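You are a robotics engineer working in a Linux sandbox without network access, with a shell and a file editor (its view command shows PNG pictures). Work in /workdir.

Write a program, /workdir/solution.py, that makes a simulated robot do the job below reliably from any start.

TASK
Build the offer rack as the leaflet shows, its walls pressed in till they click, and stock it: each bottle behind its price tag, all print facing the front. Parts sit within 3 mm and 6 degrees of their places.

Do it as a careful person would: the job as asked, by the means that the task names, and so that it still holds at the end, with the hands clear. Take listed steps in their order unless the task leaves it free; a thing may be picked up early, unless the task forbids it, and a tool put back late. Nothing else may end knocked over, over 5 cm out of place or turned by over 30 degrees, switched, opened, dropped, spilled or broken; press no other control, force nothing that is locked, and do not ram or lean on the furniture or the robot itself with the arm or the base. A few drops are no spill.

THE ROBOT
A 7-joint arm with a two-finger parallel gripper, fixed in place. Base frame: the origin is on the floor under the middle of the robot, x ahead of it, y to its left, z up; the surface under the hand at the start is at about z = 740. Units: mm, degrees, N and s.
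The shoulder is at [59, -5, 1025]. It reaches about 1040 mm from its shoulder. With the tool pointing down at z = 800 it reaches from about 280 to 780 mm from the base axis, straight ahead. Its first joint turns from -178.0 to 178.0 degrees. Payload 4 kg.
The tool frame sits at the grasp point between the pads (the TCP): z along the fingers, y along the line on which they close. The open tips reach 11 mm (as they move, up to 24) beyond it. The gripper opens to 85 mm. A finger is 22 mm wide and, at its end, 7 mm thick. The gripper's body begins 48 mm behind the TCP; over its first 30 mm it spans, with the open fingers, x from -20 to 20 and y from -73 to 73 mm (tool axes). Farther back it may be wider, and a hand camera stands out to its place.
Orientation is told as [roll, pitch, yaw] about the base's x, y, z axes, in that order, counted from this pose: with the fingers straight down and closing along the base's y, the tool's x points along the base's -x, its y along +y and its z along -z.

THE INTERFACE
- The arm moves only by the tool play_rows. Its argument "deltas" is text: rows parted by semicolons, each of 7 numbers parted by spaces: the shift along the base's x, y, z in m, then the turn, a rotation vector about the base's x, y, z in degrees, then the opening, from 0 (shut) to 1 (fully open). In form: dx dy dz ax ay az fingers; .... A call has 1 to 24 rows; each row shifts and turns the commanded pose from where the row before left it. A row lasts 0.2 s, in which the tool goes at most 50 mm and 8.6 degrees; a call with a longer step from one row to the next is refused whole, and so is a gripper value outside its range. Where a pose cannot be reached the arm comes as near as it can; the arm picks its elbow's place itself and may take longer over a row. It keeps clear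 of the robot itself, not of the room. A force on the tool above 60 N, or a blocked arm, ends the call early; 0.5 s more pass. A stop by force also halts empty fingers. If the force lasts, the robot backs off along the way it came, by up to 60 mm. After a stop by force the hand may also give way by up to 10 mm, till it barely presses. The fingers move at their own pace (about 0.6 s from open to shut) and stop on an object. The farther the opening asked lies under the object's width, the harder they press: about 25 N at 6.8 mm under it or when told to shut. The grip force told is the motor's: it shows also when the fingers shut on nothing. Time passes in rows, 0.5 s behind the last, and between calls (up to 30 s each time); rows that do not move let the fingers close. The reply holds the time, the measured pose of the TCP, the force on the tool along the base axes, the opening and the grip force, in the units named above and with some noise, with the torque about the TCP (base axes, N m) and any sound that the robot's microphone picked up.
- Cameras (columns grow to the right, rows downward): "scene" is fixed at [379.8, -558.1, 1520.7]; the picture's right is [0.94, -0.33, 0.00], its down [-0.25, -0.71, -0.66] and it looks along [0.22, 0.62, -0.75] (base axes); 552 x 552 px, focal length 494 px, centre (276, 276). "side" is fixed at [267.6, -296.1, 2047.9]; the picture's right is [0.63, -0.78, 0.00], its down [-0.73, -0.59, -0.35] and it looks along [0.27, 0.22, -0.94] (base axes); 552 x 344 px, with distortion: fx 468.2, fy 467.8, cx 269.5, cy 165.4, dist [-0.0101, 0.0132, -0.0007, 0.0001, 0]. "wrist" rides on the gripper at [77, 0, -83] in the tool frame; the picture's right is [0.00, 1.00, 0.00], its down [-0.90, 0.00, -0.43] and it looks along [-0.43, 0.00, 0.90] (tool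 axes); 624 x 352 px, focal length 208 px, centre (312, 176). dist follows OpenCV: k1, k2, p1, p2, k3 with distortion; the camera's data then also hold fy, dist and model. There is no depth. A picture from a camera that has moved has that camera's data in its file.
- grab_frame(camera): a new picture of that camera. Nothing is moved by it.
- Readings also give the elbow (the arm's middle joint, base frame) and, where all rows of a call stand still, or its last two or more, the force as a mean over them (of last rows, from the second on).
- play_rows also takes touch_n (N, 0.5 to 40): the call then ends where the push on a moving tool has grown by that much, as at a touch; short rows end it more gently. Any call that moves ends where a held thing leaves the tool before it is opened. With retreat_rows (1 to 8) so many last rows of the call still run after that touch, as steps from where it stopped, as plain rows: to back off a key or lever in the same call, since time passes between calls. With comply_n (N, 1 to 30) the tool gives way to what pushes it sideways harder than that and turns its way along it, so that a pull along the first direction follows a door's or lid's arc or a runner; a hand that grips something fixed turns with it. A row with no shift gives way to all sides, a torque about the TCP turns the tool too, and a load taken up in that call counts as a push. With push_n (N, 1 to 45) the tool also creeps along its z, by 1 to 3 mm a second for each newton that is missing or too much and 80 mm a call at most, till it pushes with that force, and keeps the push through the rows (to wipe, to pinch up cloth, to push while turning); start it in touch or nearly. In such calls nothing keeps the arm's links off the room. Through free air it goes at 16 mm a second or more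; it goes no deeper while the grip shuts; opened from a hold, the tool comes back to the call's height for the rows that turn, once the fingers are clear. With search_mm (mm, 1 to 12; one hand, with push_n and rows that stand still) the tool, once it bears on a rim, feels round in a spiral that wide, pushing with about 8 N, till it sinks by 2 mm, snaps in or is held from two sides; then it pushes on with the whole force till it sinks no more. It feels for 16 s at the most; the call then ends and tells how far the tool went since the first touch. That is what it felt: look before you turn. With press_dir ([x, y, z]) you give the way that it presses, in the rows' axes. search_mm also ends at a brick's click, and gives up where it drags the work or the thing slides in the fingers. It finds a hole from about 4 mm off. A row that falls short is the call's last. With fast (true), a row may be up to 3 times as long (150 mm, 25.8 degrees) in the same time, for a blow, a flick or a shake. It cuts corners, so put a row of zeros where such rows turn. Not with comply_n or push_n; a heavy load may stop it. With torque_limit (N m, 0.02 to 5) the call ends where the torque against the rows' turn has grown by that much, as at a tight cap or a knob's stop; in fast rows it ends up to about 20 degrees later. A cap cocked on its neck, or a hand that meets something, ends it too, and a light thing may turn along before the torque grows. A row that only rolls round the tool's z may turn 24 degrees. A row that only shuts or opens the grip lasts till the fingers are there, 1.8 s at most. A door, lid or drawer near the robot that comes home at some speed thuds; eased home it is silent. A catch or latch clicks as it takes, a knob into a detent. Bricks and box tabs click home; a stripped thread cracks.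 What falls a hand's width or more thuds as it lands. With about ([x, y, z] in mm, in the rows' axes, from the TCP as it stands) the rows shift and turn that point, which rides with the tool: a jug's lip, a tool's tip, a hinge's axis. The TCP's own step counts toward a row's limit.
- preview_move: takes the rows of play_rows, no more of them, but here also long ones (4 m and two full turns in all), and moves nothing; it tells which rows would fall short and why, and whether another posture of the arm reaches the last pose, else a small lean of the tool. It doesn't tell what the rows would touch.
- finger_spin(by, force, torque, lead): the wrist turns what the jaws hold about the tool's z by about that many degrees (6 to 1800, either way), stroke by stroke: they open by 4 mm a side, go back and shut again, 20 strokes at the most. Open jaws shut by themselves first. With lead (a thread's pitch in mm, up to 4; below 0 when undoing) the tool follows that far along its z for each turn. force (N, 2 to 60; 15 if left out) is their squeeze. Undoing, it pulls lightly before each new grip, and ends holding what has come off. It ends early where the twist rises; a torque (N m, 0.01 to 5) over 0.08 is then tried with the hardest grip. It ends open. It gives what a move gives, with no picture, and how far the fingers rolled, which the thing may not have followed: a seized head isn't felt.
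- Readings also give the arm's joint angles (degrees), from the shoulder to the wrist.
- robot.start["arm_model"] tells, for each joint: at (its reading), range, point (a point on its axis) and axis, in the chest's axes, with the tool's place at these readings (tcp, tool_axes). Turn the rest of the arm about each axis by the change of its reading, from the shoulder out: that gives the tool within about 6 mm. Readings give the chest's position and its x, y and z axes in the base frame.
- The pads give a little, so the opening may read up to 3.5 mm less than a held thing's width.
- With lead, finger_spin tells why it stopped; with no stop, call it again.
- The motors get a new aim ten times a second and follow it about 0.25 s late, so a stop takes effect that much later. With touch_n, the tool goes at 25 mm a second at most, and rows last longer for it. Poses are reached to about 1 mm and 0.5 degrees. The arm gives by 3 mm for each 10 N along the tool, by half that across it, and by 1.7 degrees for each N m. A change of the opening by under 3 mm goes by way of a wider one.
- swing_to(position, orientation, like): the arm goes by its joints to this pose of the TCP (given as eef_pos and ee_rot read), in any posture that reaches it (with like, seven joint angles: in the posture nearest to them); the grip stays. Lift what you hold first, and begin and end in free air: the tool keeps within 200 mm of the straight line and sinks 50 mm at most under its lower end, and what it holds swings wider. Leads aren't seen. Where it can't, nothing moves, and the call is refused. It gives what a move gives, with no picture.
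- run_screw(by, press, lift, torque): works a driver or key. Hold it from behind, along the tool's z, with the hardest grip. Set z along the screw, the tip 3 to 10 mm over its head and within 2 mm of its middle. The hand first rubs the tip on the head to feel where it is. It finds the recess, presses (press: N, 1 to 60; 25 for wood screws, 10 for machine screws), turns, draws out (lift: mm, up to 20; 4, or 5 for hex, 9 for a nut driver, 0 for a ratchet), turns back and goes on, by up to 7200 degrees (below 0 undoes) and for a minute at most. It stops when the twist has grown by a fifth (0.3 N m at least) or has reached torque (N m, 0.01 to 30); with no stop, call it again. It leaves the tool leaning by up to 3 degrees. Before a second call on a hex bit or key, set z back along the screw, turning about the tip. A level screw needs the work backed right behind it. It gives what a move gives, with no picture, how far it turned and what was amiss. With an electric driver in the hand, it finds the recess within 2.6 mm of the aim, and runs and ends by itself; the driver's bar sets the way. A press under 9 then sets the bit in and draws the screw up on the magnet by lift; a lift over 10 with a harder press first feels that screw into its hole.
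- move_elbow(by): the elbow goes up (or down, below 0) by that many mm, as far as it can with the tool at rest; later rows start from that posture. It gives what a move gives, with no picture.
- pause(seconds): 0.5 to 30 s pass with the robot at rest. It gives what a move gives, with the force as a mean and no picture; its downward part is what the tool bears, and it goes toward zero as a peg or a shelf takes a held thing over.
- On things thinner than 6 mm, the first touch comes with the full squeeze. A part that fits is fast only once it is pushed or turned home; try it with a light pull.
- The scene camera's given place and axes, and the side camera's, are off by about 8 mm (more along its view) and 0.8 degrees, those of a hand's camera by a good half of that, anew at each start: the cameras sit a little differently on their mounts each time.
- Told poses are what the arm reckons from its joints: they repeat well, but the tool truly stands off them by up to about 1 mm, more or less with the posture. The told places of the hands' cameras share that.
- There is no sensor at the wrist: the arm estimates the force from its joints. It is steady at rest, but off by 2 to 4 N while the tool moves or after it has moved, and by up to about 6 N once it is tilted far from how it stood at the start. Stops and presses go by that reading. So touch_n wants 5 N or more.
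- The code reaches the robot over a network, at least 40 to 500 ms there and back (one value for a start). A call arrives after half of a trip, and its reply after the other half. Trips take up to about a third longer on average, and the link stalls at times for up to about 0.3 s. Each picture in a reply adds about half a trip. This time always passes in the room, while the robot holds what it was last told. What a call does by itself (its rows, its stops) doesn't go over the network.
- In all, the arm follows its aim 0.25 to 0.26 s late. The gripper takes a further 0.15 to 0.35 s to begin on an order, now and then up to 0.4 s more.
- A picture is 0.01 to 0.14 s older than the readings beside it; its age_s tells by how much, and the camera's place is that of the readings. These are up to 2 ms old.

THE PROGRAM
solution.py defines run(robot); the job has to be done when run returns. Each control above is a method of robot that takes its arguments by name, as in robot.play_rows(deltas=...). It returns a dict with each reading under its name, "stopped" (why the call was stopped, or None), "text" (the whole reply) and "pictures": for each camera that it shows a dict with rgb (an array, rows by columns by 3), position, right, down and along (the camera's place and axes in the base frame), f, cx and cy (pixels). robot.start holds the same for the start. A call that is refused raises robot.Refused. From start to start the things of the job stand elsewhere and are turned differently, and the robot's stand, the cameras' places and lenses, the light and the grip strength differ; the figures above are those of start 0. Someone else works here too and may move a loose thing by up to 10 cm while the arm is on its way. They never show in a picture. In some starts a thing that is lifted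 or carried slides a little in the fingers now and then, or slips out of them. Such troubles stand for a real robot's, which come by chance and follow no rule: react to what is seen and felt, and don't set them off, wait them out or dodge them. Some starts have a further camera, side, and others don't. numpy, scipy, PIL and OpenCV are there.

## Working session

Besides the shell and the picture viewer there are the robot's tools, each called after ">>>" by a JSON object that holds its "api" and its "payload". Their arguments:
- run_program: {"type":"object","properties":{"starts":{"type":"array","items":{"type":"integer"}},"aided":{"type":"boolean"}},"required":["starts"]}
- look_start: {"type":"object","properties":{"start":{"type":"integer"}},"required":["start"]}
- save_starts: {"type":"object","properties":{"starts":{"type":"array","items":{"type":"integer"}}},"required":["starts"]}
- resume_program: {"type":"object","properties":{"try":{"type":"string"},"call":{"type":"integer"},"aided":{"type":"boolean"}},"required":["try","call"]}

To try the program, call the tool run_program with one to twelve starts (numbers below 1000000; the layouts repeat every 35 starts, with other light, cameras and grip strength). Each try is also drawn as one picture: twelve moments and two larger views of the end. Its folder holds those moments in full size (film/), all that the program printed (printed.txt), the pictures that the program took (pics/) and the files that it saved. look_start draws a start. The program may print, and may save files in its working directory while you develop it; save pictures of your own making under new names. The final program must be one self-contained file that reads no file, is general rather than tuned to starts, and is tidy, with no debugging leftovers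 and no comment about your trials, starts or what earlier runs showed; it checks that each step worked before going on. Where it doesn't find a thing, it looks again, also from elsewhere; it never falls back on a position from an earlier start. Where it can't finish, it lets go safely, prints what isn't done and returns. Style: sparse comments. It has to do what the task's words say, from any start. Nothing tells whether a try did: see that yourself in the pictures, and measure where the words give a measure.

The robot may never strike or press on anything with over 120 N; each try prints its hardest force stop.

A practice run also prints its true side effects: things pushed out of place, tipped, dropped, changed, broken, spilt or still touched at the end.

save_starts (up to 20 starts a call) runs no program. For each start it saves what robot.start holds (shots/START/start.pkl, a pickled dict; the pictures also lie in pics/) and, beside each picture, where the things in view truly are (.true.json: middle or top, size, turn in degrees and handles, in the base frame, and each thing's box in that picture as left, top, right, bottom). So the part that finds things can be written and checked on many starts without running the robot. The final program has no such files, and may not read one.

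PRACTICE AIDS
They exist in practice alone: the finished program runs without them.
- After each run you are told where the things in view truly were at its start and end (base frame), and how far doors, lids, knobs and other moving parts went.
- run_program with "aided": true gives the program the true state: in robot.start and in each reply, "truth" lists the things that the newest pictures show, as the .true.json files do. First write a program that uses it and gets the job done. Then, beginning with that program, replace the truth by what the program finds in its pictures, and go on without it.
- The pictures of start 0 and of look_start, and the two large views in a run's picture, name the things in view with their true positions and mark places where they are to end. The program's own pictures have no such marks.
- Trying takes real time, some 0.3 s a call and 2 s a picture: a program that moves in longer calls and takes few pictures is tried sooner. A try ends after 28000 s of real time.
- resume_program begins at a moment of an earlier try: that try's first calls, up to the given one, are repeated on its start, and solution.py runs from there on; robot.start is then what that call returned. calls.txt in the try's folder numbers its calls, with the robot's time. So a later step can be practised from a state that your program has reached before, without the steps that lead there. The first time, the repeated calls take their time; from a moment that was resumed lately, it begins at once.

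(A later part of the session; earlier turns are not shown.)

>>> {"api": "run_program", "payload": {"starts": [422,424,425,426,427,428,429,430,431,432,433,434]}}

```text
start 422: the program ran to its end; ended at 985 s after 427 calls; force stops 0; side effects: none; picture: runs/038_start422/film.png
truly, at the start (base frame, mm): rack plinth middle [537.0, 332.0, 751.0], turned 78.0 degrees; brown price tag middle [382.0, 154.0, 758.0], turned -85.0 degrees; small iron bottle middle [519.0, 184.0, 782.0], turned -10.0 degrees; small iron bottle middle [634.0, 58.0, 782.0], turned -96.0 degrees; purple price tag middle [455.0, 170.0, 758.0], turned -61.0 degrees; small lutein bottle middle [505.0, 89.0, 782.0], turned 47.0 degrees; small lutein bottle middle [627.0, 178.0, 782.0], turned -88.0 degrees; grey divider middle [481.0, 509.0, 768.0], turned -80.0 degrees; grey divider middle [507.0, 553.0, 768.0], turned -96.0 degrees; grey divider middle [477.0, 605.0, 768.0], turned -83.0 degrees; blue front fence middle [467.0, 661.0, 762.0], turned 15.0 degrees; red header board middle [660.0, 543.0, 834.0], turned -63.0 degrees
truly, at the end (base frame, mm): rack plinth middle [537.0, 331.0, 751.0], turned 78.0 degrees; brown price tag middle [598.0, 288.0, 770.0], turned 78.0 degrees; small iron bottle middle [497.0, 309.0, 805.0], turned 79.0 degrees; small iron bottle middle [549.0, 298.0, 805.0], turned 75.0 degrees; purple price tag middle [611.0, 346.0, 770.0], turned 78.0 degrees; small lutein bottle middle [510.0, 366.0, 805.0], turned 78.0 degrees; small lutein bottle middle [563.0, 355.0, 805.0], turned 78.0 degrees; grey divider middle [530.0, 333.0, 780.0], turned 78.0 degrees; grey divider middle [542.0, 391.0, 780.0], turned 78.0 degrees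; grey divider middle [517.0, 275.0, 780.0], turned 78.0 degrees; blue front fence middle [584.0, 321.0, 774.0], turned 78.0 degrees; red header board middle [476.0, 345.0, 846.0], turned 78.0 degrees; short post middle [534.0, -140.0, 784.0], turned -90.0 degrees; brass bearing middle [444.0, -140.0, 745.0], turned 90.0 degrees; long post middle [619.0, -140.0, 809.0], turned -90.0 degrees
The rack is built and stocked.

start 424: the program ran to its end; ended at 960 s after 438 calls; force stops 0; side effects: none; picture: runs/038_start424/film.png
truly, at the start (base frame, mm): rack plinth middle [577.0, 318.0, 751.0], turned 110.0 degrees; brown price tag middle [419.0, 17.0, 758.0], turned -85.0 degrees; small iron bottle middle [461.0, 163.0, 782.0], turned -95.0 degrees; small iron bottle middle [688.0, 159.0, 782.0], turned -113.0 degrees; purple price tag middle [395.0, 234.0, 758.0], turned -140.0 degrees; small lutein bottle middle [475.0, 87.0, 782.0], turned 16.0 degrees; small lutein bottle middle [583.0, 107.0, 782.0], turned -129.0 degrees; grey divider middle [397.0, 451.0, 768.0], turned -111.0 degrees; grey divider middle [399.0, 557.0, 768.0], turned -87.0 degrees; grey divider middle [436.0, 626.0, 768.0], turned -67.0 degrees; blue front fence middle [576.0, 466.0, 762.0], turned -16.0 degrees; red header board middle [540.0, 591.0, 834.0], turned -67.0 degrees
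truly, at the end (base frame, mm): rack plinth middle [575.0, 317.0, 751.0], turned 110.0 degrees; brown price tag middle [650.0, 313.0, 770.0], turned 110.0 degrees; small iron bottle middle [604.0, 297.0, 805.0], turned 112.0 degrees; small iron bottle middle [552.0, 278.0, 805.0], turned 111.0 degrees; purple price tag middle [630.0, 368.0, 770.0], turned 110.0 degrees; small lutein bottle middle [533.0, 334.0, 805.0], turned 110.0 degrees; small lutein bottle middle [583.0, 353.0, 805.0], turned 109.0 degrees; grey divider middle [568.0, 315.0, 780.0], turned 110.0 degrees; grey divider middle [589.0, 259.0, 780.0], turned 110.0 degrees; grey divider middle [548.0, 370.0, 780.0], turned 110.0 degrees; blue front fence middle [621.0, 334.0, 774.0], turned -70.0 degrees; red header board middle [516.0, 296.0, 846.0], turned 110.0 degrees; short post middle [484.0, -140.0, 784.0], turned -90.0 degrees; long post middle [569.0, -140.0, 809.0], turned -90.0 degrees; brass bearing middle [394.0, -140.0, 745.0], turned 90.0 degrees
The rack is built and stocked.

start 425: the program ran to its end; ended at 1026 s after 419 calls; force stops 0; side effects: none; picture: runs/038_start425/film.png
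truly, at the start (base frame, mm): rack plinth middle [486.0, 134.0, 751.0], turned 102.0 degrees; brown price tag middle [309.0, -153.0, 758.0], turned -178.0 degrees; small iron bottle middle [419.0, -28.0, 782.0], turned -44.0 degrees; small iron bottle middle [560.0, -161.0, 782.0], turned -140.0 degrees; purple price tag middle [336.0, -14.0, 758.0], turned -59.0 degrees; small lutein bottle middle [460.0, -133.0, 782.0], turned -97.0 degrees; small lutein bottle middle [612.0, -39.0, 782.0], turned -57.0 degrees; grey divider middle [453.0, 267.0, 768.0], turned -105.0 degrees; grey divider middle [419.0, 348.0, 768.0], turned -78.0 degrees; grey divider middle [371.0, 406.0, 768.0], turned -75.0 degrees; blue front fence middle [320.0, 242.0, 762.0], turned 115.0 degrees; red header board middle [593.0, 347.0, 834.0], turned -125.0 degrees; long post middle [519.0, -340.0, 809.0], turned -90.0 degrees; short post middle [434.0, -340.0, 784.0], turned -90.0 degrees; round offer sign middle [614.0, -340.0, 762.0], turned -90.0 degrees; brass bearing middle [344.0, -340.0, 745.0], turned 90.0 degrees
truly, at the end (base frame, mm): rack plinth middle [485.0, 134.0, 751.0], turned 102.0 degrees; brown price tag middle [559.0, 121.0, 770.0], turned 102.0 degrees; small iron bottle middle [458.0, 99.0, 805.0], turned 104.0 degrees; small iron bottle middle [510.0, 110.0, 805.0], turned 102.0 degrees; purple price tag middle [546.0, 178.0, 770.0], turned 102.0 degrees; small lutein bottle middle [498.0, 168.0, 805.0], turned 103.0 degrees; small lutein bottle middle [445.0, 156.0, 805.0], turned 104.0 degrees; grey divider middle [478.0, 133.0, 780.0], turned -78.0 degrees; grey divider middle [491.0, 75.0, 780.0], turned -78.0 degrees; grey divider middle [465.0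, 190.0, 780.0], turned -78.0 degrees; blue front fence middle [532.0, 145.0, 774.0], turned 102.0 degrees; red header board middle [424.0, 121.0, 846.0], turned 102.0 degrees; leaflet middle [810.0, 217.0, 873.0], turned -91.0 degrees
The rack is built and stocked.

start 426: the program ran to its end; ended at 992 s after 442 calls; force stops 0; side effects: none; picture: runs/038_start426/film.png
truly, at the start (base frame, mm): rack plinth middle [635.0, 285.0, 751.0], turned -129.0 degrees; brown price tag middle [464.0, 141.0, 758.0], turned -88.0 degrees; small iron bottle middle [584.0, 114.0, 782.0], turned -146.0 degrees; small iron bottle middle [731.0, -1.0, 782.0], turned -127.0 degrees; purple price tag middle [496.0, 59.0, 758.0], turned -119.0 degrees; small lutein bottle middle [597.0, -32.0, 782.0], turned -5.0 degrees; small lutein bottle middle [662.0, 124.0, 782.0], turned -91.0 degrees; grey divider middle [525.0, 436.0, 768.0], turned -84.0 degrees; grey divider middle [495.0, 494.0, 768.0], turned -61.0 degrees; grey divider middle [549.0, 546.0, 768.0], turned -90.0 degrees; blue front fence middle [598.0, 614.0, 762.0], turned 159.0 degrees; red header board middle [664.0, 478.0, 834.0], turned -60.0 degrees
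truly, at the end (base frame, mm): rack plinth middle [634.0, 284.0, 751.0], turned -129.0 degrees; brown price tag middle [599.0, 350.0, 770.0], turned -129.0 degrees; small iron bottle middle [638.0, 319.0, 805.0], turned -129.0 degrees; small iron bottle middle [681.0, 286.0, 805.0], turned -129.0 degrees; purple price tag middle [562.0, 304.0, 770.0], turned -129.0 degrees; small lutein bottle middle [644.0, 240.0, 805.0], turned -129.0 degrees; small lutein bottle middle [601.0, 273.0, 805.0], turned -128.0 degrees; grey divider middle [640.0, 279.0, 780.0], turned 51.0 degrees; grey divider middle [677.0, 325.0, 780.0], turned -129.0 degrees; grey divider middle [603.0, 233.0, 780.0], turned -129.0 degrees; blue front fence middle [597.0, 314.0, 774.0], turned -129.0 degrees; red header board middle [683.0, 245.0, 846.0], turned -129.0 degrees
The rack is built and stocked.

start 427: the program ran to its end; ended at 1179 s after 462 calls; force stops 0; side effects: none; picture: runs/038_start427/film.png
truly, at the start (base frame, mm): rack plinth middle [629.0, 279.0, 751.0], turned 144.0 degrees; brown price tag middle [396.0, 4.0, 758.0], turned -102.0 degrees; small iron bottle middle [529.0, 110.0, 782.0], turned -90.0 degrees; small iron bottle middle [624.0, -19.0, 782.0], turned 101.0 degrees; purple price tag middle [472.0, 66.0, 758.0], turned -74.0 degrees; small lutein bottle middle [497.0, -15.0, 782.0], turned -24.0 degrees; small lutein bottle middle [679.0, 105.0, 782.0], turned -62.0 degrees; grey divider middle [438.0, 340.0, 768.0], turned -110.0 degrees; grey divider middle [563.0, 462.0, 768.0], turned -111.0 degrees; grey divider middle [444.0, 547.0, 768.0], turned -113.0 degrees; blue front fence middle [679.0, 626.0, 762.0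], turned -9.0 degrees; red header board middle [659.0, 526.0, 834.0], turned -82.0 degrees
truly, at the end (base frame, mm): rack plinth middle [590.0, 261.0, 751.0], turned 143.0 degrees; brown price tag middle [655.0, 298.0, 770.0], turned 143.0 degrees; small iron bottle middle [625.0, 259.0, 805.0], turned 145.0 degrees; small iron bottle middle [593.0, 215.0, 805.0], turned 143.0 degrees; purple price tag middle [607.0, 334.0, 770.0], turned 144.0 degrees; small lutein bottle middle [578.0, 294.0, 805.0], turned 143.0 degrees; small lutein bottle middle [546.0, 252.0, 805.0], turned 145.0 degrees; grey divider middle [538.0, 290.0, 780.0], turned 143.0 degrees; grey divider middle [633.0, 219.0, 780.0], turned 144.0 degrees; grey divider middle [585.0, 255.0, 780.0], turned -37.0 degrees; blue front fence middle [618.0, 299.0, 774.0], turned 144.0 degrees; red header board middle [552.0, 210.0, 846.0], turned 144.0 degrees; short post middle [534.0, -190.0, 784.0], turned -90.0 degrees
The rack is built and stocked.

start 428: the program ran to its end; ended at 1142 s after 453 calls; force stops 0; side effects: none; picture: runs/038_start428/film.png
truly, at the start (base frame, mm): rack plinth middle [431.0, 316.0, 751.0], turned 16.0 degrees; brown price tag middle [333.0, 59.0, 758.0], turned -81.0 degrees; small iron bottle middle [435.0, 153.0, 782.0], turned -67.0 degrees; small iron bottle middle [646.0, 143.0, 782.0], turned -140.0 degrees; purple price tag middle [343.0, 149.0, 758.0], turned 174.0 degrees; small lutein bottle middle [523.0, 54.0, 782.0], turned -125.0 degrees; small lutein bottle middle [553.0, 136.0, 782.0], turned -78.0 degrees; grey divider middle [494.0, 493.0, 768.0], turned -84.0 degrees; grey divider middle [365.0, 497.0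, 768.0], turned -72.0 degrees; grey divider middle [342.0, 612.0, 768.0], turned -89.0 degrees; blue front fence middle [386.0, 680.0, 762.0], turned -11.0 degrees; red header board middle [503.0, 615.0, 834.0], turned -96.0 degrees
truly, at the end (base frame, mm): rack plinth middle [431.0, 317.0, 751.0], turned 16.0 degrees; brown price tag middle [421.0, 242.0, 770.0], turned 16.0 degrees; small iron bottle middle [394.0, 341.0, 805.0], turned 16.0 degrees; small iron bottle middle [409.0, 290.0, 805.0], turned 16.0 degrees; purple price tag middle [479.0, 258.0, 770.0], turned 16.0 degrees; small lutein bottle middle [450.0, 357.0, 805.0], turned 17.0 degrees; small lutein bottle middle [466.0, 306.0, 805.0], turned 16.0 degrees; grey divider middle [486.0, 340.0, 780.0], turned -164.0 degrees; grey divider middle [429.0, 324.0, 780.0], turned -164.0 degrees; grey divider middle [372.0, 308.0, 780.0], turned 16.0 degrees; blue front fence middle [444.0, 271.0, 774.0], turned 16.0 degrees; red header board middle [414.0, 377.0, 846.0], turned 16.0 degrees; short post middle [434.0, -140.0, 784.0], turned -90.0 degrees; long post middle [519.0, -140.0, 809.0], turned -90.0 degrees; brass bearing middle [344.0, -140.0, 745.0], turned 90.0 degrees; round offer sign middle [614.0, -140.0, 762.0], turned -90.0 degrees
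the front fence did not go into its place
The rack is built and stocked.

start 429: the program ran to its end; ended at 1263 s after 535 calls; force stops 0; side effects: offer iron on the floor; picture: runs/038_start429/film.png
truly, at the start (base frame, mm): rack plinth middle [590.0, 250.0, 751.0], turned -2.0 degrees; brown price tag middle [510.0, -81.0, 758.0], turned -123.0 degrees; small iron bottle middle [454.0, 165.0, 782.0], turned -87.0 degrees; small iron bottle middle [618.0, -20.0, 782.0], turned -147.0 degrees; purple price tag middle [365.0, 201.0, 758.0], turned 93.0 degrees; small lutein bottle middle [491.0, 40.0, 782.0], turned 81.0 degrees; small lutein bottle middle [658.0, 70.0, 782.0], turned 125.0 degrees; grey divider middle [414.0, 394.0, 768.0], turned -103.0 degrees; grey divider middle [435.0, 454.0, 768.0], turned -96.0 degrees; grey divider middle [433.0, 501.0, 768.0], turned -81.0 degrees; blue front fence middle [618.0, 513.0, 762.0], turned 90.0 degrees; red header board middle [726.0, 367.0, 834.0], turned -76.0 degrees
truly, at the end (base frame, mm): rack plinth middle [588.0, 249.0, 751.0], turned -4.0 degrees; brown price tag middle [554.0, 182.0, 770.0], turned -3.0 degrees; small iron bottle middle [605.0, 1471.0, 25.0], turned 75.0 degrees; small iron bottle middle [561.0, 285.0, 805.0], turned -4.0 degrees; purple price tag middle [613.0, 178.0, 770.0], turned -4.0 degrees; small lutein bottle middle [491.0, 40.0, 782.0], turned 81.0 degrees; small lutein bottle middle [658.0, 70.0, 782.0], turned 125.0 degrees; grey divider middle [588.0, 256.0, 780.0], turned -3.0 degrees; grey divider middle [530.0, 260.0, 780.0], turned 176.0 degrees; grey divider middle [647.0, 252.0, 780.0], turned 176.0 degrees; blue front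 fence middle [585.0, 201.0, 774.0], turned 176.0 degrees; red header board middle [592.0, 312.0, 846.0], turned -3.0 degrees
the header board slipped out of the fingers
the divider slipped out of the fingers
the iron bottle slipped out of the fingers
no iron bottle was found
no iron bottle was found
no iron bottle was found
no iron bottle was found
no iron bottle was found
Not in place: iron bottle, lutein bottle, lutein bottle

start 430: the program ran to its end; ended at 1685 s after 617 calls; force stops 0; side effects: none; picture: runs/038_start430/film.png
truly, at the start (base frame, mm): rack plinth middle [647.0, 194.0, 751.0], turned 166.0 degrees; brown price tag middle [489.0, -62.0, 758.0], turned -99.0 degrees; small iron bottle middle [602.0, 40.0, 782.0], turned -90.0 degrees; small iron bottle middle [815.0, -6.0, 782.0], turned -75.0 degrees; purple price tag middle [483.0, 15.0, 758.0], turned -73.0 degrees; small lutein bottle middle [710.0, -101.0, 782.0], turned -64.0 degrees; small lutein bottle middle [721.0, 44.0, 782.0], turned -70.0 degrees; grey divider middle [497.0, 333.0, 768.0], turned -80.0 degrees; grey divider middle [513.0, 386.0, 768.0], turned -87.0 degrees; grey divider middle [522.0, 433.0, 768.0], turned -85.0 degrees; blue front fence middle [576.0, 523.0, 762.0], turned -123.0 degrees; red header board middle [632.0, 386.0, 834.0], turned -81.0 degrees; short post middle [584.0, -290.0, 784.0], turned -90.0 degrees; brass bearing middle [494.0, -290.0, 745.0], turned 90.0 degrees; long post middle [669.0, -290.0, 809.0], turned -90.0 degrees; orange turntable middle [529.0, -425.0, 759.0], turned -90.0 degrees
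truly, at the end (base frame, mm): rack plinth middle [647.0, 193.0, 751.0], turned 166.0 degrees; brown price tag middle [692.0, 253.0, 770.0], turned 166.0 degrees; small iron bottle middle [680.0, 205.0, 805.0], turned 167.0 degrees; small iron bottle middle [666.0, 152.0, 805.0], turned 167.0 degrees; purple price tag middle [635.0, 267.0, 770.0], turned 166.0 degrees; small lutein bottle middle [610.0, 168.0, 805.0], turned 167.0 degrees; small lutein bottle middle [624.0, 219.0, 805.0], turned 167.0 degrees; grey divider middle [645.0, 186.0, 780.0], turned 166.0 degrees; grey divider middle [588.0, 200.0, 780.0], turned -14.0 degrees; grey divider middle [702.0, 172.0, 780.0], turned -14.0 degrees; blue front fence middle [658.0, 240.0, 774.0], turned -14.0 degrees; red header board middle [631.0, 132.0, 846.0], turned 166.0 degrees
the divider slipped out of the fingers
the iron price tag did not go into its place
the iron price tag slipped out of the fingers
the iron price tag is not where it was
the iron bottle is not where it was
The rack is built and stocked.

start 431: the program ran to its end; ended at 929 s after 414 calls; force stops 0; side effects: none; picture: runs/038_start431/film.png
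truly, at the start (base frame, mm): rack plinth middle [463.0, 233.0, 751.0], turned -120.0 degrees; brown price tag middle [379.0, -69.0, 758.0], turned -91.0 degrees; small iron bottle middle [494.0, 69.0, 782.0], turned -53.0 degrees; small iron bottle middle [546.0, -53.0, 782.0], turned -80.0 degrees; purple price tag middle [322.0, 131.0, 758.0], turned -80.0 degrees; small lutein bottle middle [412.0, 41.0, 782.0], turned -79.0 degrees; small lutein bottle middle [584.0, 38.0, 782.0], turned 64.0 degrees; grey divider middle [368.0, 390.0, 768.0], turned -103.0 degrees; grey divider middle [402.0, 463.0, 768.0], turned -79.0 degrees; grey divider middle [338.0, 512.0, 768.0], turned -86.0 degrees; blue front fence middle [467.0, 561.0, 762.0], turned -91.0 degrees; red header board middle [553.0, 474.0, 834.0], turned -110.0 degrees
truly, at the end (base frame, mm): rack plinth middle [463.0, 233.0, 751.0], turned -120.0 degrees; brown price tag middle [417.0, 292.0, 770.0], turned -120.0 degrees; small iron bottle middle [508.0, 242.0, 805.0], turned -119.0 degrees; small iron bottle middle [461.0, 268.0, 805.0], turned -120.0 degrees; purple price tag middle [388.0, 241.0, 770.0], turned -120.0 degrees; small lutein bottle middle [431.0, 217.0, 805.0], turned -120.0 degrees; small lutein bottle middle [478.0, 191.0, 805.0], turned -119.0 degrees; grey divider middle [440.0, 178.0, 780.0], turned 60.0 degrees; grey divider middle [469.0, 229.0, 780.0], turned 60.0 degrees; grey divider middle [498.0, 280.0, 780.0], turned 60.0 degrees; blue front fence middle [421.0, 257.0, 774.0], turned 60.0 degrees; red header board middle [517.0, 202.0, 846.0], turned -120.0 degrees; leaflet middle [798.0, 247.0, 873.0], turned -105.0 degrees
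The rack is built and stocked.

start 432: the program ran to its end; ended at 922 s after 409 calls; force stops 0; side effects: none; picture: runs/038_start432/film.png
truly, at the start (base frame, mm): rack plinth middle [553.0, 242.0, 751.0], turned -51.0 degrees; brown price tag middle [371.0, -52.0, 758.0], turned 12.0 degrees; small iron bottle middle [481.0, 80.0, 782.0], turned -60.0 degrees; small iron bottle middle [624.0, -53.0, 782.0], turned -128.0 degrees; purple price tag middle [408.0, 31.0, 758.0], turned -90.0 degrees; small lutein bottle middle [479.0, -7.0, 782.0], turned 16.0 degrees; small lutein bottle middle [566.0, 48.0, 782.0], turned -80.0 degrees; grey divider middle [416.0, 396.0, 768.0], turned -103.0 degrees; grey divider middle [383.0, 455.0, 768.0], turned -104.0 degrees; grey divider middle [454.0, 558.0, 768.0], turned -104.0 degrees; blue front fence middle [511.0, 445.0, 762.0], turned -84.0 degrees; red header board middle [651.0, 436.0, 834.0], turned -114.0 degrees; short post middle [484.0, -240.0, 784.0], turned -90.0 degrees; long post middle [569.0, -240.0, 809.0], turned -90.0 degrees; brass bearing middle [394.0, -240.0, 745.0], turned 90.0 degrees
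truly, at the end (base frame, mm): rack plinth middle [551.0, 241.0, 751.0], turned -51.0 degrees; brown price tag middle [480.0, 220.0, 770.0], turned -51.0 degrees; small iron bottle middle [519.0, 251.0, 805.0], turned -51.0 degrees; small iron bottle middle [560.0, 286.0, 805.0], turned -51.0 degrees; purple price tag middle [517.0, 174.0, 770.0], turned -51.0 degrees; small lutein bottle middle [597.0, 240.0, 805.0], turned -50.0 degrees; small lutein bottle middle [555.0, 207.0, 805.0], turned -50.0 degrees; grey divider middle [595.0, 200.0, 780.0], turned 130.0 degrees; grey divider middle [520.0, 291.0, 780.0], turned -51.0 degrees; grey divider middle [557.0, 246.0, 780.0], turned -50.0 degrees; blue front fence middle [514.0, 210.0, 774.0], turned -51.0 degrees; red header board middle [600.0, 281.0, 846.0], turned -51.0 degrees
The rack is built and stocked.

start 433: the program ran to its end; ended at 1030 s after 470 calls; force stops 0; side effects: none; picture: runs/038_start433/film.png
truly, at the start (base frame, mm): rack plinth middle [516.0, 255.0, 751.0], turned -119.0 degrees; brown price tag middle [364.0, -30.0, 758.0], turned 174.0 degrees; small iron bottle middle [400.0, 92.0, 782.0], turned -15.0 degrees; small iron bottle middle [578.0, -84.0, 782.0], turned -66.0 degrees; purple price tag middle [325.0, 58.0, 758.0], turned -81.0 degrees; small lutein bottle middle [490.0, -39.0, 782.0], turned -91.0 degrees; small lutein bottle middle [583.0, 71.0, 782.0], turned 93.0 degrees; grey divider middle [337.0, 397.0, 768.0], turned -102.0 degrees; grey divider middle [424.0, 459.0, 768.0], turned -77.0 degrees; grey divider middle [461.0, 395.0, 768.0], turned -88.0 degrees; blue front fence middle [460.0, 553.0, 762.0], turned 56.0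 degrees; red header board middle [562.0, 492.0, 834.0], turned -59.0 degrees; long post middle [519.0, -240.0, 809.0], turned -90.0 degrees; short post middle [434.0, -240.0, 784.0], turned -90.0 degrees; brass bearing middle [344.0, -240.0, 745.0], turned 90.0 degrees; round offer sign middle [614.0, -240.0, 762.0], turned -90.0 degrees
truly, at the end (base frame, mm): rack plinth middle [516.0, 255.0, 751.0], turned -118.0 degrees; brown price tag middle [469.0, 314.0, 770.0], turned -118.0 degrees; small iron bottle middle [560.0, 265.0, 805.0], turned -118.0 degrees; small iron bottle middle [512.0, 289.0, 805.0], turned -116.0 degrees; purple price tag middle [441.0, 262.0, 770.0], turned -118.0 degrees; small lutein bottle middle [485.0, 239.0, 805.0], turned -116.0 degrees; small lutein bottle middle [531.0, 213.0, 805.0], turned -117.0 degrees; grey divider middle [522.0, 252.0, 780.0], turned -119.0 degrees; grey divider middle [550.0, 304.0, 780.0], turned 62.0 degrees; grey divider middle [494.0, 200.0, 780.0], turned -118.0 degrees; blue front fence middle [473.0, 278.0, 774.0], turned -118.0 degrees; red header board middle [571.0, 225.0, 846.0], turned -119.0 degrees; leaflet middle [786.0, 153.0, 873.0], turned -99.0 degrees
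The rack is built and stocked.

start 434: the program ran to its end; ended at 940 s after 424 calls; force stops 0; side effects: none; picture: runs/038_start434/film.png
truly, at the start (base frame, mm): rack plinth middle [579.0, 206.0, 751.0], turned -10.0 degrees; brown price tag middle [407.0, -61.0, 758.0], turned -81.0 degrees; small iron bottle middle [461.0, 53.0, 782.0], turned -59.0 degrees; small iron bottle middle [608.0, -123.0, 782.0], turned -135.0 degrees; purple price tag middle [341.0, 5.0, 758.0], turned -107.0 degrees; small lutein bottle middle [483.0, -71.0, 782.0], turned -53.0 degrees; small lutein bottle middle [617.0, 6.0, 782.0], turned 42.0 degrees; grey divider middle [538.0, 361.0, 768.0], turned -94.0 degrees; grey divider middle [375.0, 372.0, 768.0], turned -80.0 degrees; grey divider middle [486.0, 484.0, 768.0], turned -100.0 degrees; blue front fence middle [427.0, 183.0, 762.0], turned 68.0 degrees; red header board middle [594.0, 453.0, 834.0], turned -96.0 degrees; leaflet middle [797.0, 90.0, 873.0], turned -93.0 degrees
truly, at the end (base frame, mm): rack plinth middle [577.0, 206.0, 751.0], turned -10.0 degrees; brown price tag middle [536.0, 143.0, 770.0], turned -10.0 degrees; small iron bottle middle [546.0, 192.0, 805.0], turned -11.0 degrees; small iron bottle middle [554.0, 246.0, 805.0], turned -10.0 degrees; purple price tag middle [594.0, 133.0, 770.0], turned -10.0 degrees; small lutein bottle middle [603.0, 182.0, 805.0], turned -10.0 degrees; small lutein bottle middle [612.0, 235.0, 805.0], turned -9.0 degrees; grey divider middle [637.0, 203.0, 780.0], turned -10.0 degrees; grey divider middle [579.0, 214.0, 780.0], turned 170.0 degrees; grey divider middle [521.0, 224.0, 780.0], turned 170.0 degrees; blue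 front fence middle [569.0, 159.0, 774.0], turned -10.0 degrees; red header board middle [589.0, 268.0, 846.0], turned -10.0 degrees; leaflet middle [797.0, 90.0, 873.0], turned -93.0 degrees
The rack is built and stocked.
```

```bash
cd /workdir; head -c 700 dev/truth036.txt; echo; cat dev/measure.py; md5sum solution.py dev/clean_037.py
```

```text
412: rack plinth middle [396.0, 178.0, 751.0], turned -30.0 degrees; brown price tag middle [336.0, 133.0, 770.0], turned -30.0 degrees; small iron bottle middle [361.0, 175.0, 805.0], turned -31.0 degrees; small iron bottle middle [387.0, 221.0, 805.0], turned -30.0 degrees; purple price tag middle [387.0, 103.0, 770.0], turned -30.0 degrees; small lutein bottle middle [413.0, 146.0, 805.0], turned -30.0 degrees; small lutein bottle middle [439.0, 193.0, 805.0], turned -30.0 degrees; grey divider middle [400.0, 185.0, 780.0], turned 150.0 degrees; grey divider middle [348.0, 214.0, 780.0], turned 150.0 degrees; grey divider middle [451.0, 156.0, 780.0], turned 150.0 degrees; blue front fenc
import re, sys, numpy as np
G = {"brown price tag": [(-29.5,-69.2,770)], "purple price tag": [(29.5,-69.2,770)],
     "small iron bottle": [(-29.5,34.5,805),(-29.5,-19.5,805)], "small lutein bottle": [(29.5,34.5,805),(29.5,-19.5,805)],
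     "grey divider": [(-59,7.5,780),(0,7.5,780),(59,7.5,780)], "blue front fence": [(0,-48,774)], "red header board": [(0,63.5,846)]}
for line in open(sys.argv[1]):
    s, rest = line.split(":",1)
    items = [(n.strip(), np.array(eval(p)), float(t)) for n,p,t in re.findall(r"([a-z ]+) middle (\[[^\]]*\]), turned (-?[\d.]+)", rest)]
    _, c, yaw = items[0]
    a = np.radians(yaw); R = np.array([[np.cos(a),np.sin(a)],[-np.sin(a),np.cos(a)]])
    out=[]; used=set()
    for n,p,t in items[1:]:
        if n not in G: continue
        q = np.r_[R@(p-c)[:2], p[2]]
        d = [np.linalg.norm(q-g) for g in G[n]]; k=int(np.argmin(d)); used.add((n,k))
        per = 180 if n in ("grey divider","blue front fence") else 360
        out.append((d[k], abs((t-yaw+per/2)%per-per/2), n, np.round(q-G[n][k],1)))
    w=max(out,key=lambda o:o[0]); wa=max(out,key=lambda o:o[1])
    print(s, "places", len(used), "worst %.1f mm"%w[0], w[2], w[3], "| worst %.0f deg"%wa[1], wa[2])
d8c32c6cc8fe1145f063899c1ab86d35  solution.py
d8c32c6cc8fe1145f063899c1ab86d35  dev/clean_037.py
```

View /workdir/runs/038_start429/film.png

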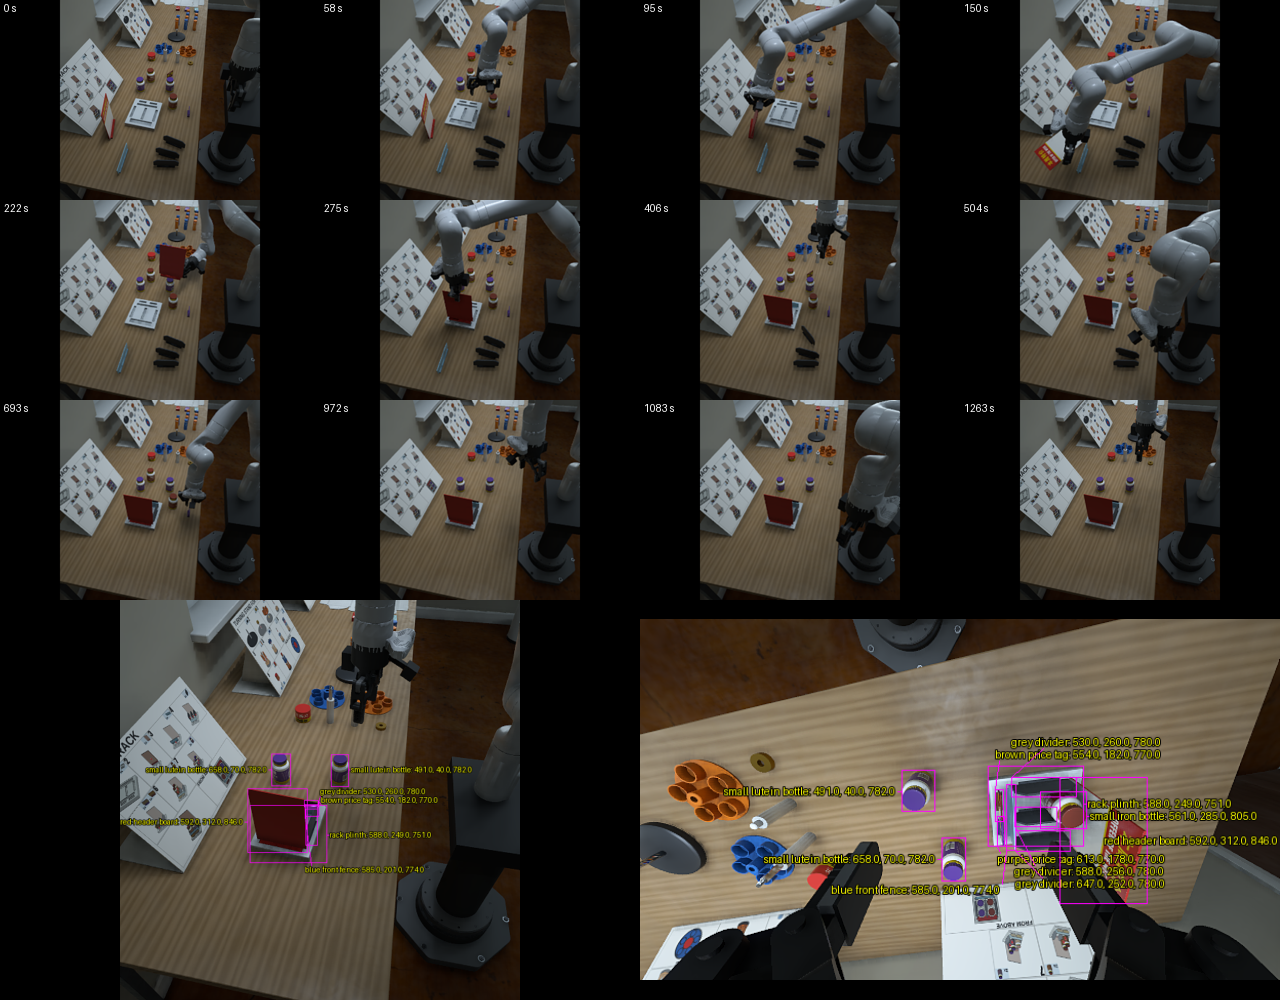

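```bash
cd /workdir; python3 - <<'E'
N=["rack plinth","brown price tag","small iron bottle","small iron bottle","purple price tag","small lutein bottle","small lutein bottle","grey divider","grey divider","grey divider","blue front fence","red header board"]
Z=[751,770,805,805,770,805,805,780,780,780,774,846]
D={422:"537 331 78;598 288 78;497 309 79;549 298 75;611 346 78;510 366 78;563 355 78;530 333 78;542 391 78;517 275 78;584 321 78;476 345 78",
424:"575 317 110;650 313 110;604 297 112;552 278 111;630 368 110;533 334 110;583 353 109;568 315 110;589 259 110;548 370 110;621 334 -70;516 296 110",
425:"485 134 102;559 121 102;458 99 104;510 110 102;546 178 102;498 168 103;445 156 104;478 133 -78;491 75 -78;465 190 -78;532 145 102;424 121 102",
426:"634 284 -129;599 350 -129;638 319 -129;681 286 -129;562 304 -129;644 240 -129;601 273 -128;640 279 51;677 325 -129;603 233 -129;597 314 -129;683 245 -129",
427:"590 261 143;655 298 143;625 259 145;593 215 143;607 334 144;578 294 143;546 252 145;538 290 143;633 219 144;585 255 -37;618 299 144;552 210 144",
428:"431 317 16;421 242 16;394 341 16;409 290 16;479 258 16;450 357 17;466 306 16;486 340 -164;429 324 -164;372 308 16;444 271 16;414 377 16",
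430:"647 193 166;692 253 166;680 205 167;666 152 167;635 267 166;610 168 167;624 219 167;645 186 166;588 200 -14;702 172 -14;658 240 -14;631 132 166",
431:"463 233 -120;417 292 -120;508 242 -119;461 268 -120;388 241 -120;431 217 -120;478 191 -119;440 178 60;469 229 60;498 280 60;421 257 60;517 202 -120",
432:"551 241 -51;480 220 -51;519 251 -51;560 286 -51;517 174 -51;597 240 -50;555 207 -50;595 200 130;520 291 -51;557 246 -50;514 210 -51;600 281 -51",
433:"516 255 -118;469 314 -118;560 265 -118;512 289 -116;441 262 -118;485 239 -116;531 213 -117;522 252 -119;550 304 62;494 200 -118;473 278 -118;571 225 -119",
434:"577 206 -10;536 143 -10;546 192 -11;554 246 -10;594 133 -10;603 182 -10;612 235 -9;637 203 -10;579 214 170;521 224 170;569 159 -10;589 268 -10"}
with open('dev/truth038.txt','w') as f:
    for s,t in D.items():
        f.write(f"{s}: "+"; ".join(f"{n} middle [{r.split()[0]}, {r.split()[1]}, {z}], turned {r.split()[2]} degrees" for n,z,r in zip(N,Z,t.split(';')))+"\n")
E
python3 dev/measure.py dev/truth038.txt; cmp solution.py runs/038_start434/solution.py && echo "solution.py is the tested file"; grep -nE "open\(|pickle|truth|imwrite|TODO" solution.py; ps aux | grep -c "[m]em.log"
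```

```text
422 places 11 worst 1.4 mm red header board [ 1.  -0.9  0. ] | worst 3 deg small iron bottle
424 places 11 worst 1.6 mm small lutein bottle [ 1.6 -0.3  0. ] | worst 2 deg small iron bottle
425 places 11 worst 1.5 mm brown price tag [ 1.4 -0.5  0. ] | worst 2 deg small iron bottle
426 places 11 worst 1.9 mm small lutein bottle [-1.6  1.   0. ] | worst 1 deg small lutein bottle
427 places 11 worst 1.1 mm purple price tag [0.9 0.7 0. ] | worst 2 deg small iron bottle
428 places 11 worst 1.3 mm small iron bottle [ 0.5 -1.2  0. ] | worst 1 deg small lutein bottle
430 places 11 worst 1.3 mm small lutein bottle [ 0.4 -1.3  0. ] | worst 1 deg small iron bottle
431 places 11 worst 1.4 mm brown price tag [ 1.4 -0.1  0. ] | worst 1 deg small iron bottle
432 places 11 worst 1.8 mm small iron bottle [1.6 0.9 0. ] | worst 1 deg small lutein bottle
433 places 11 worst 1.6 mm small lutein bottle [ 0.5 -1.5  0. ] | worst 2 deg small iron bottle
434 places 11 worst 1.4 mm small iron bottle [1.4 0.3 0. ] | worst 1 deg small iron bottle
solution.py is the tested file
0
```

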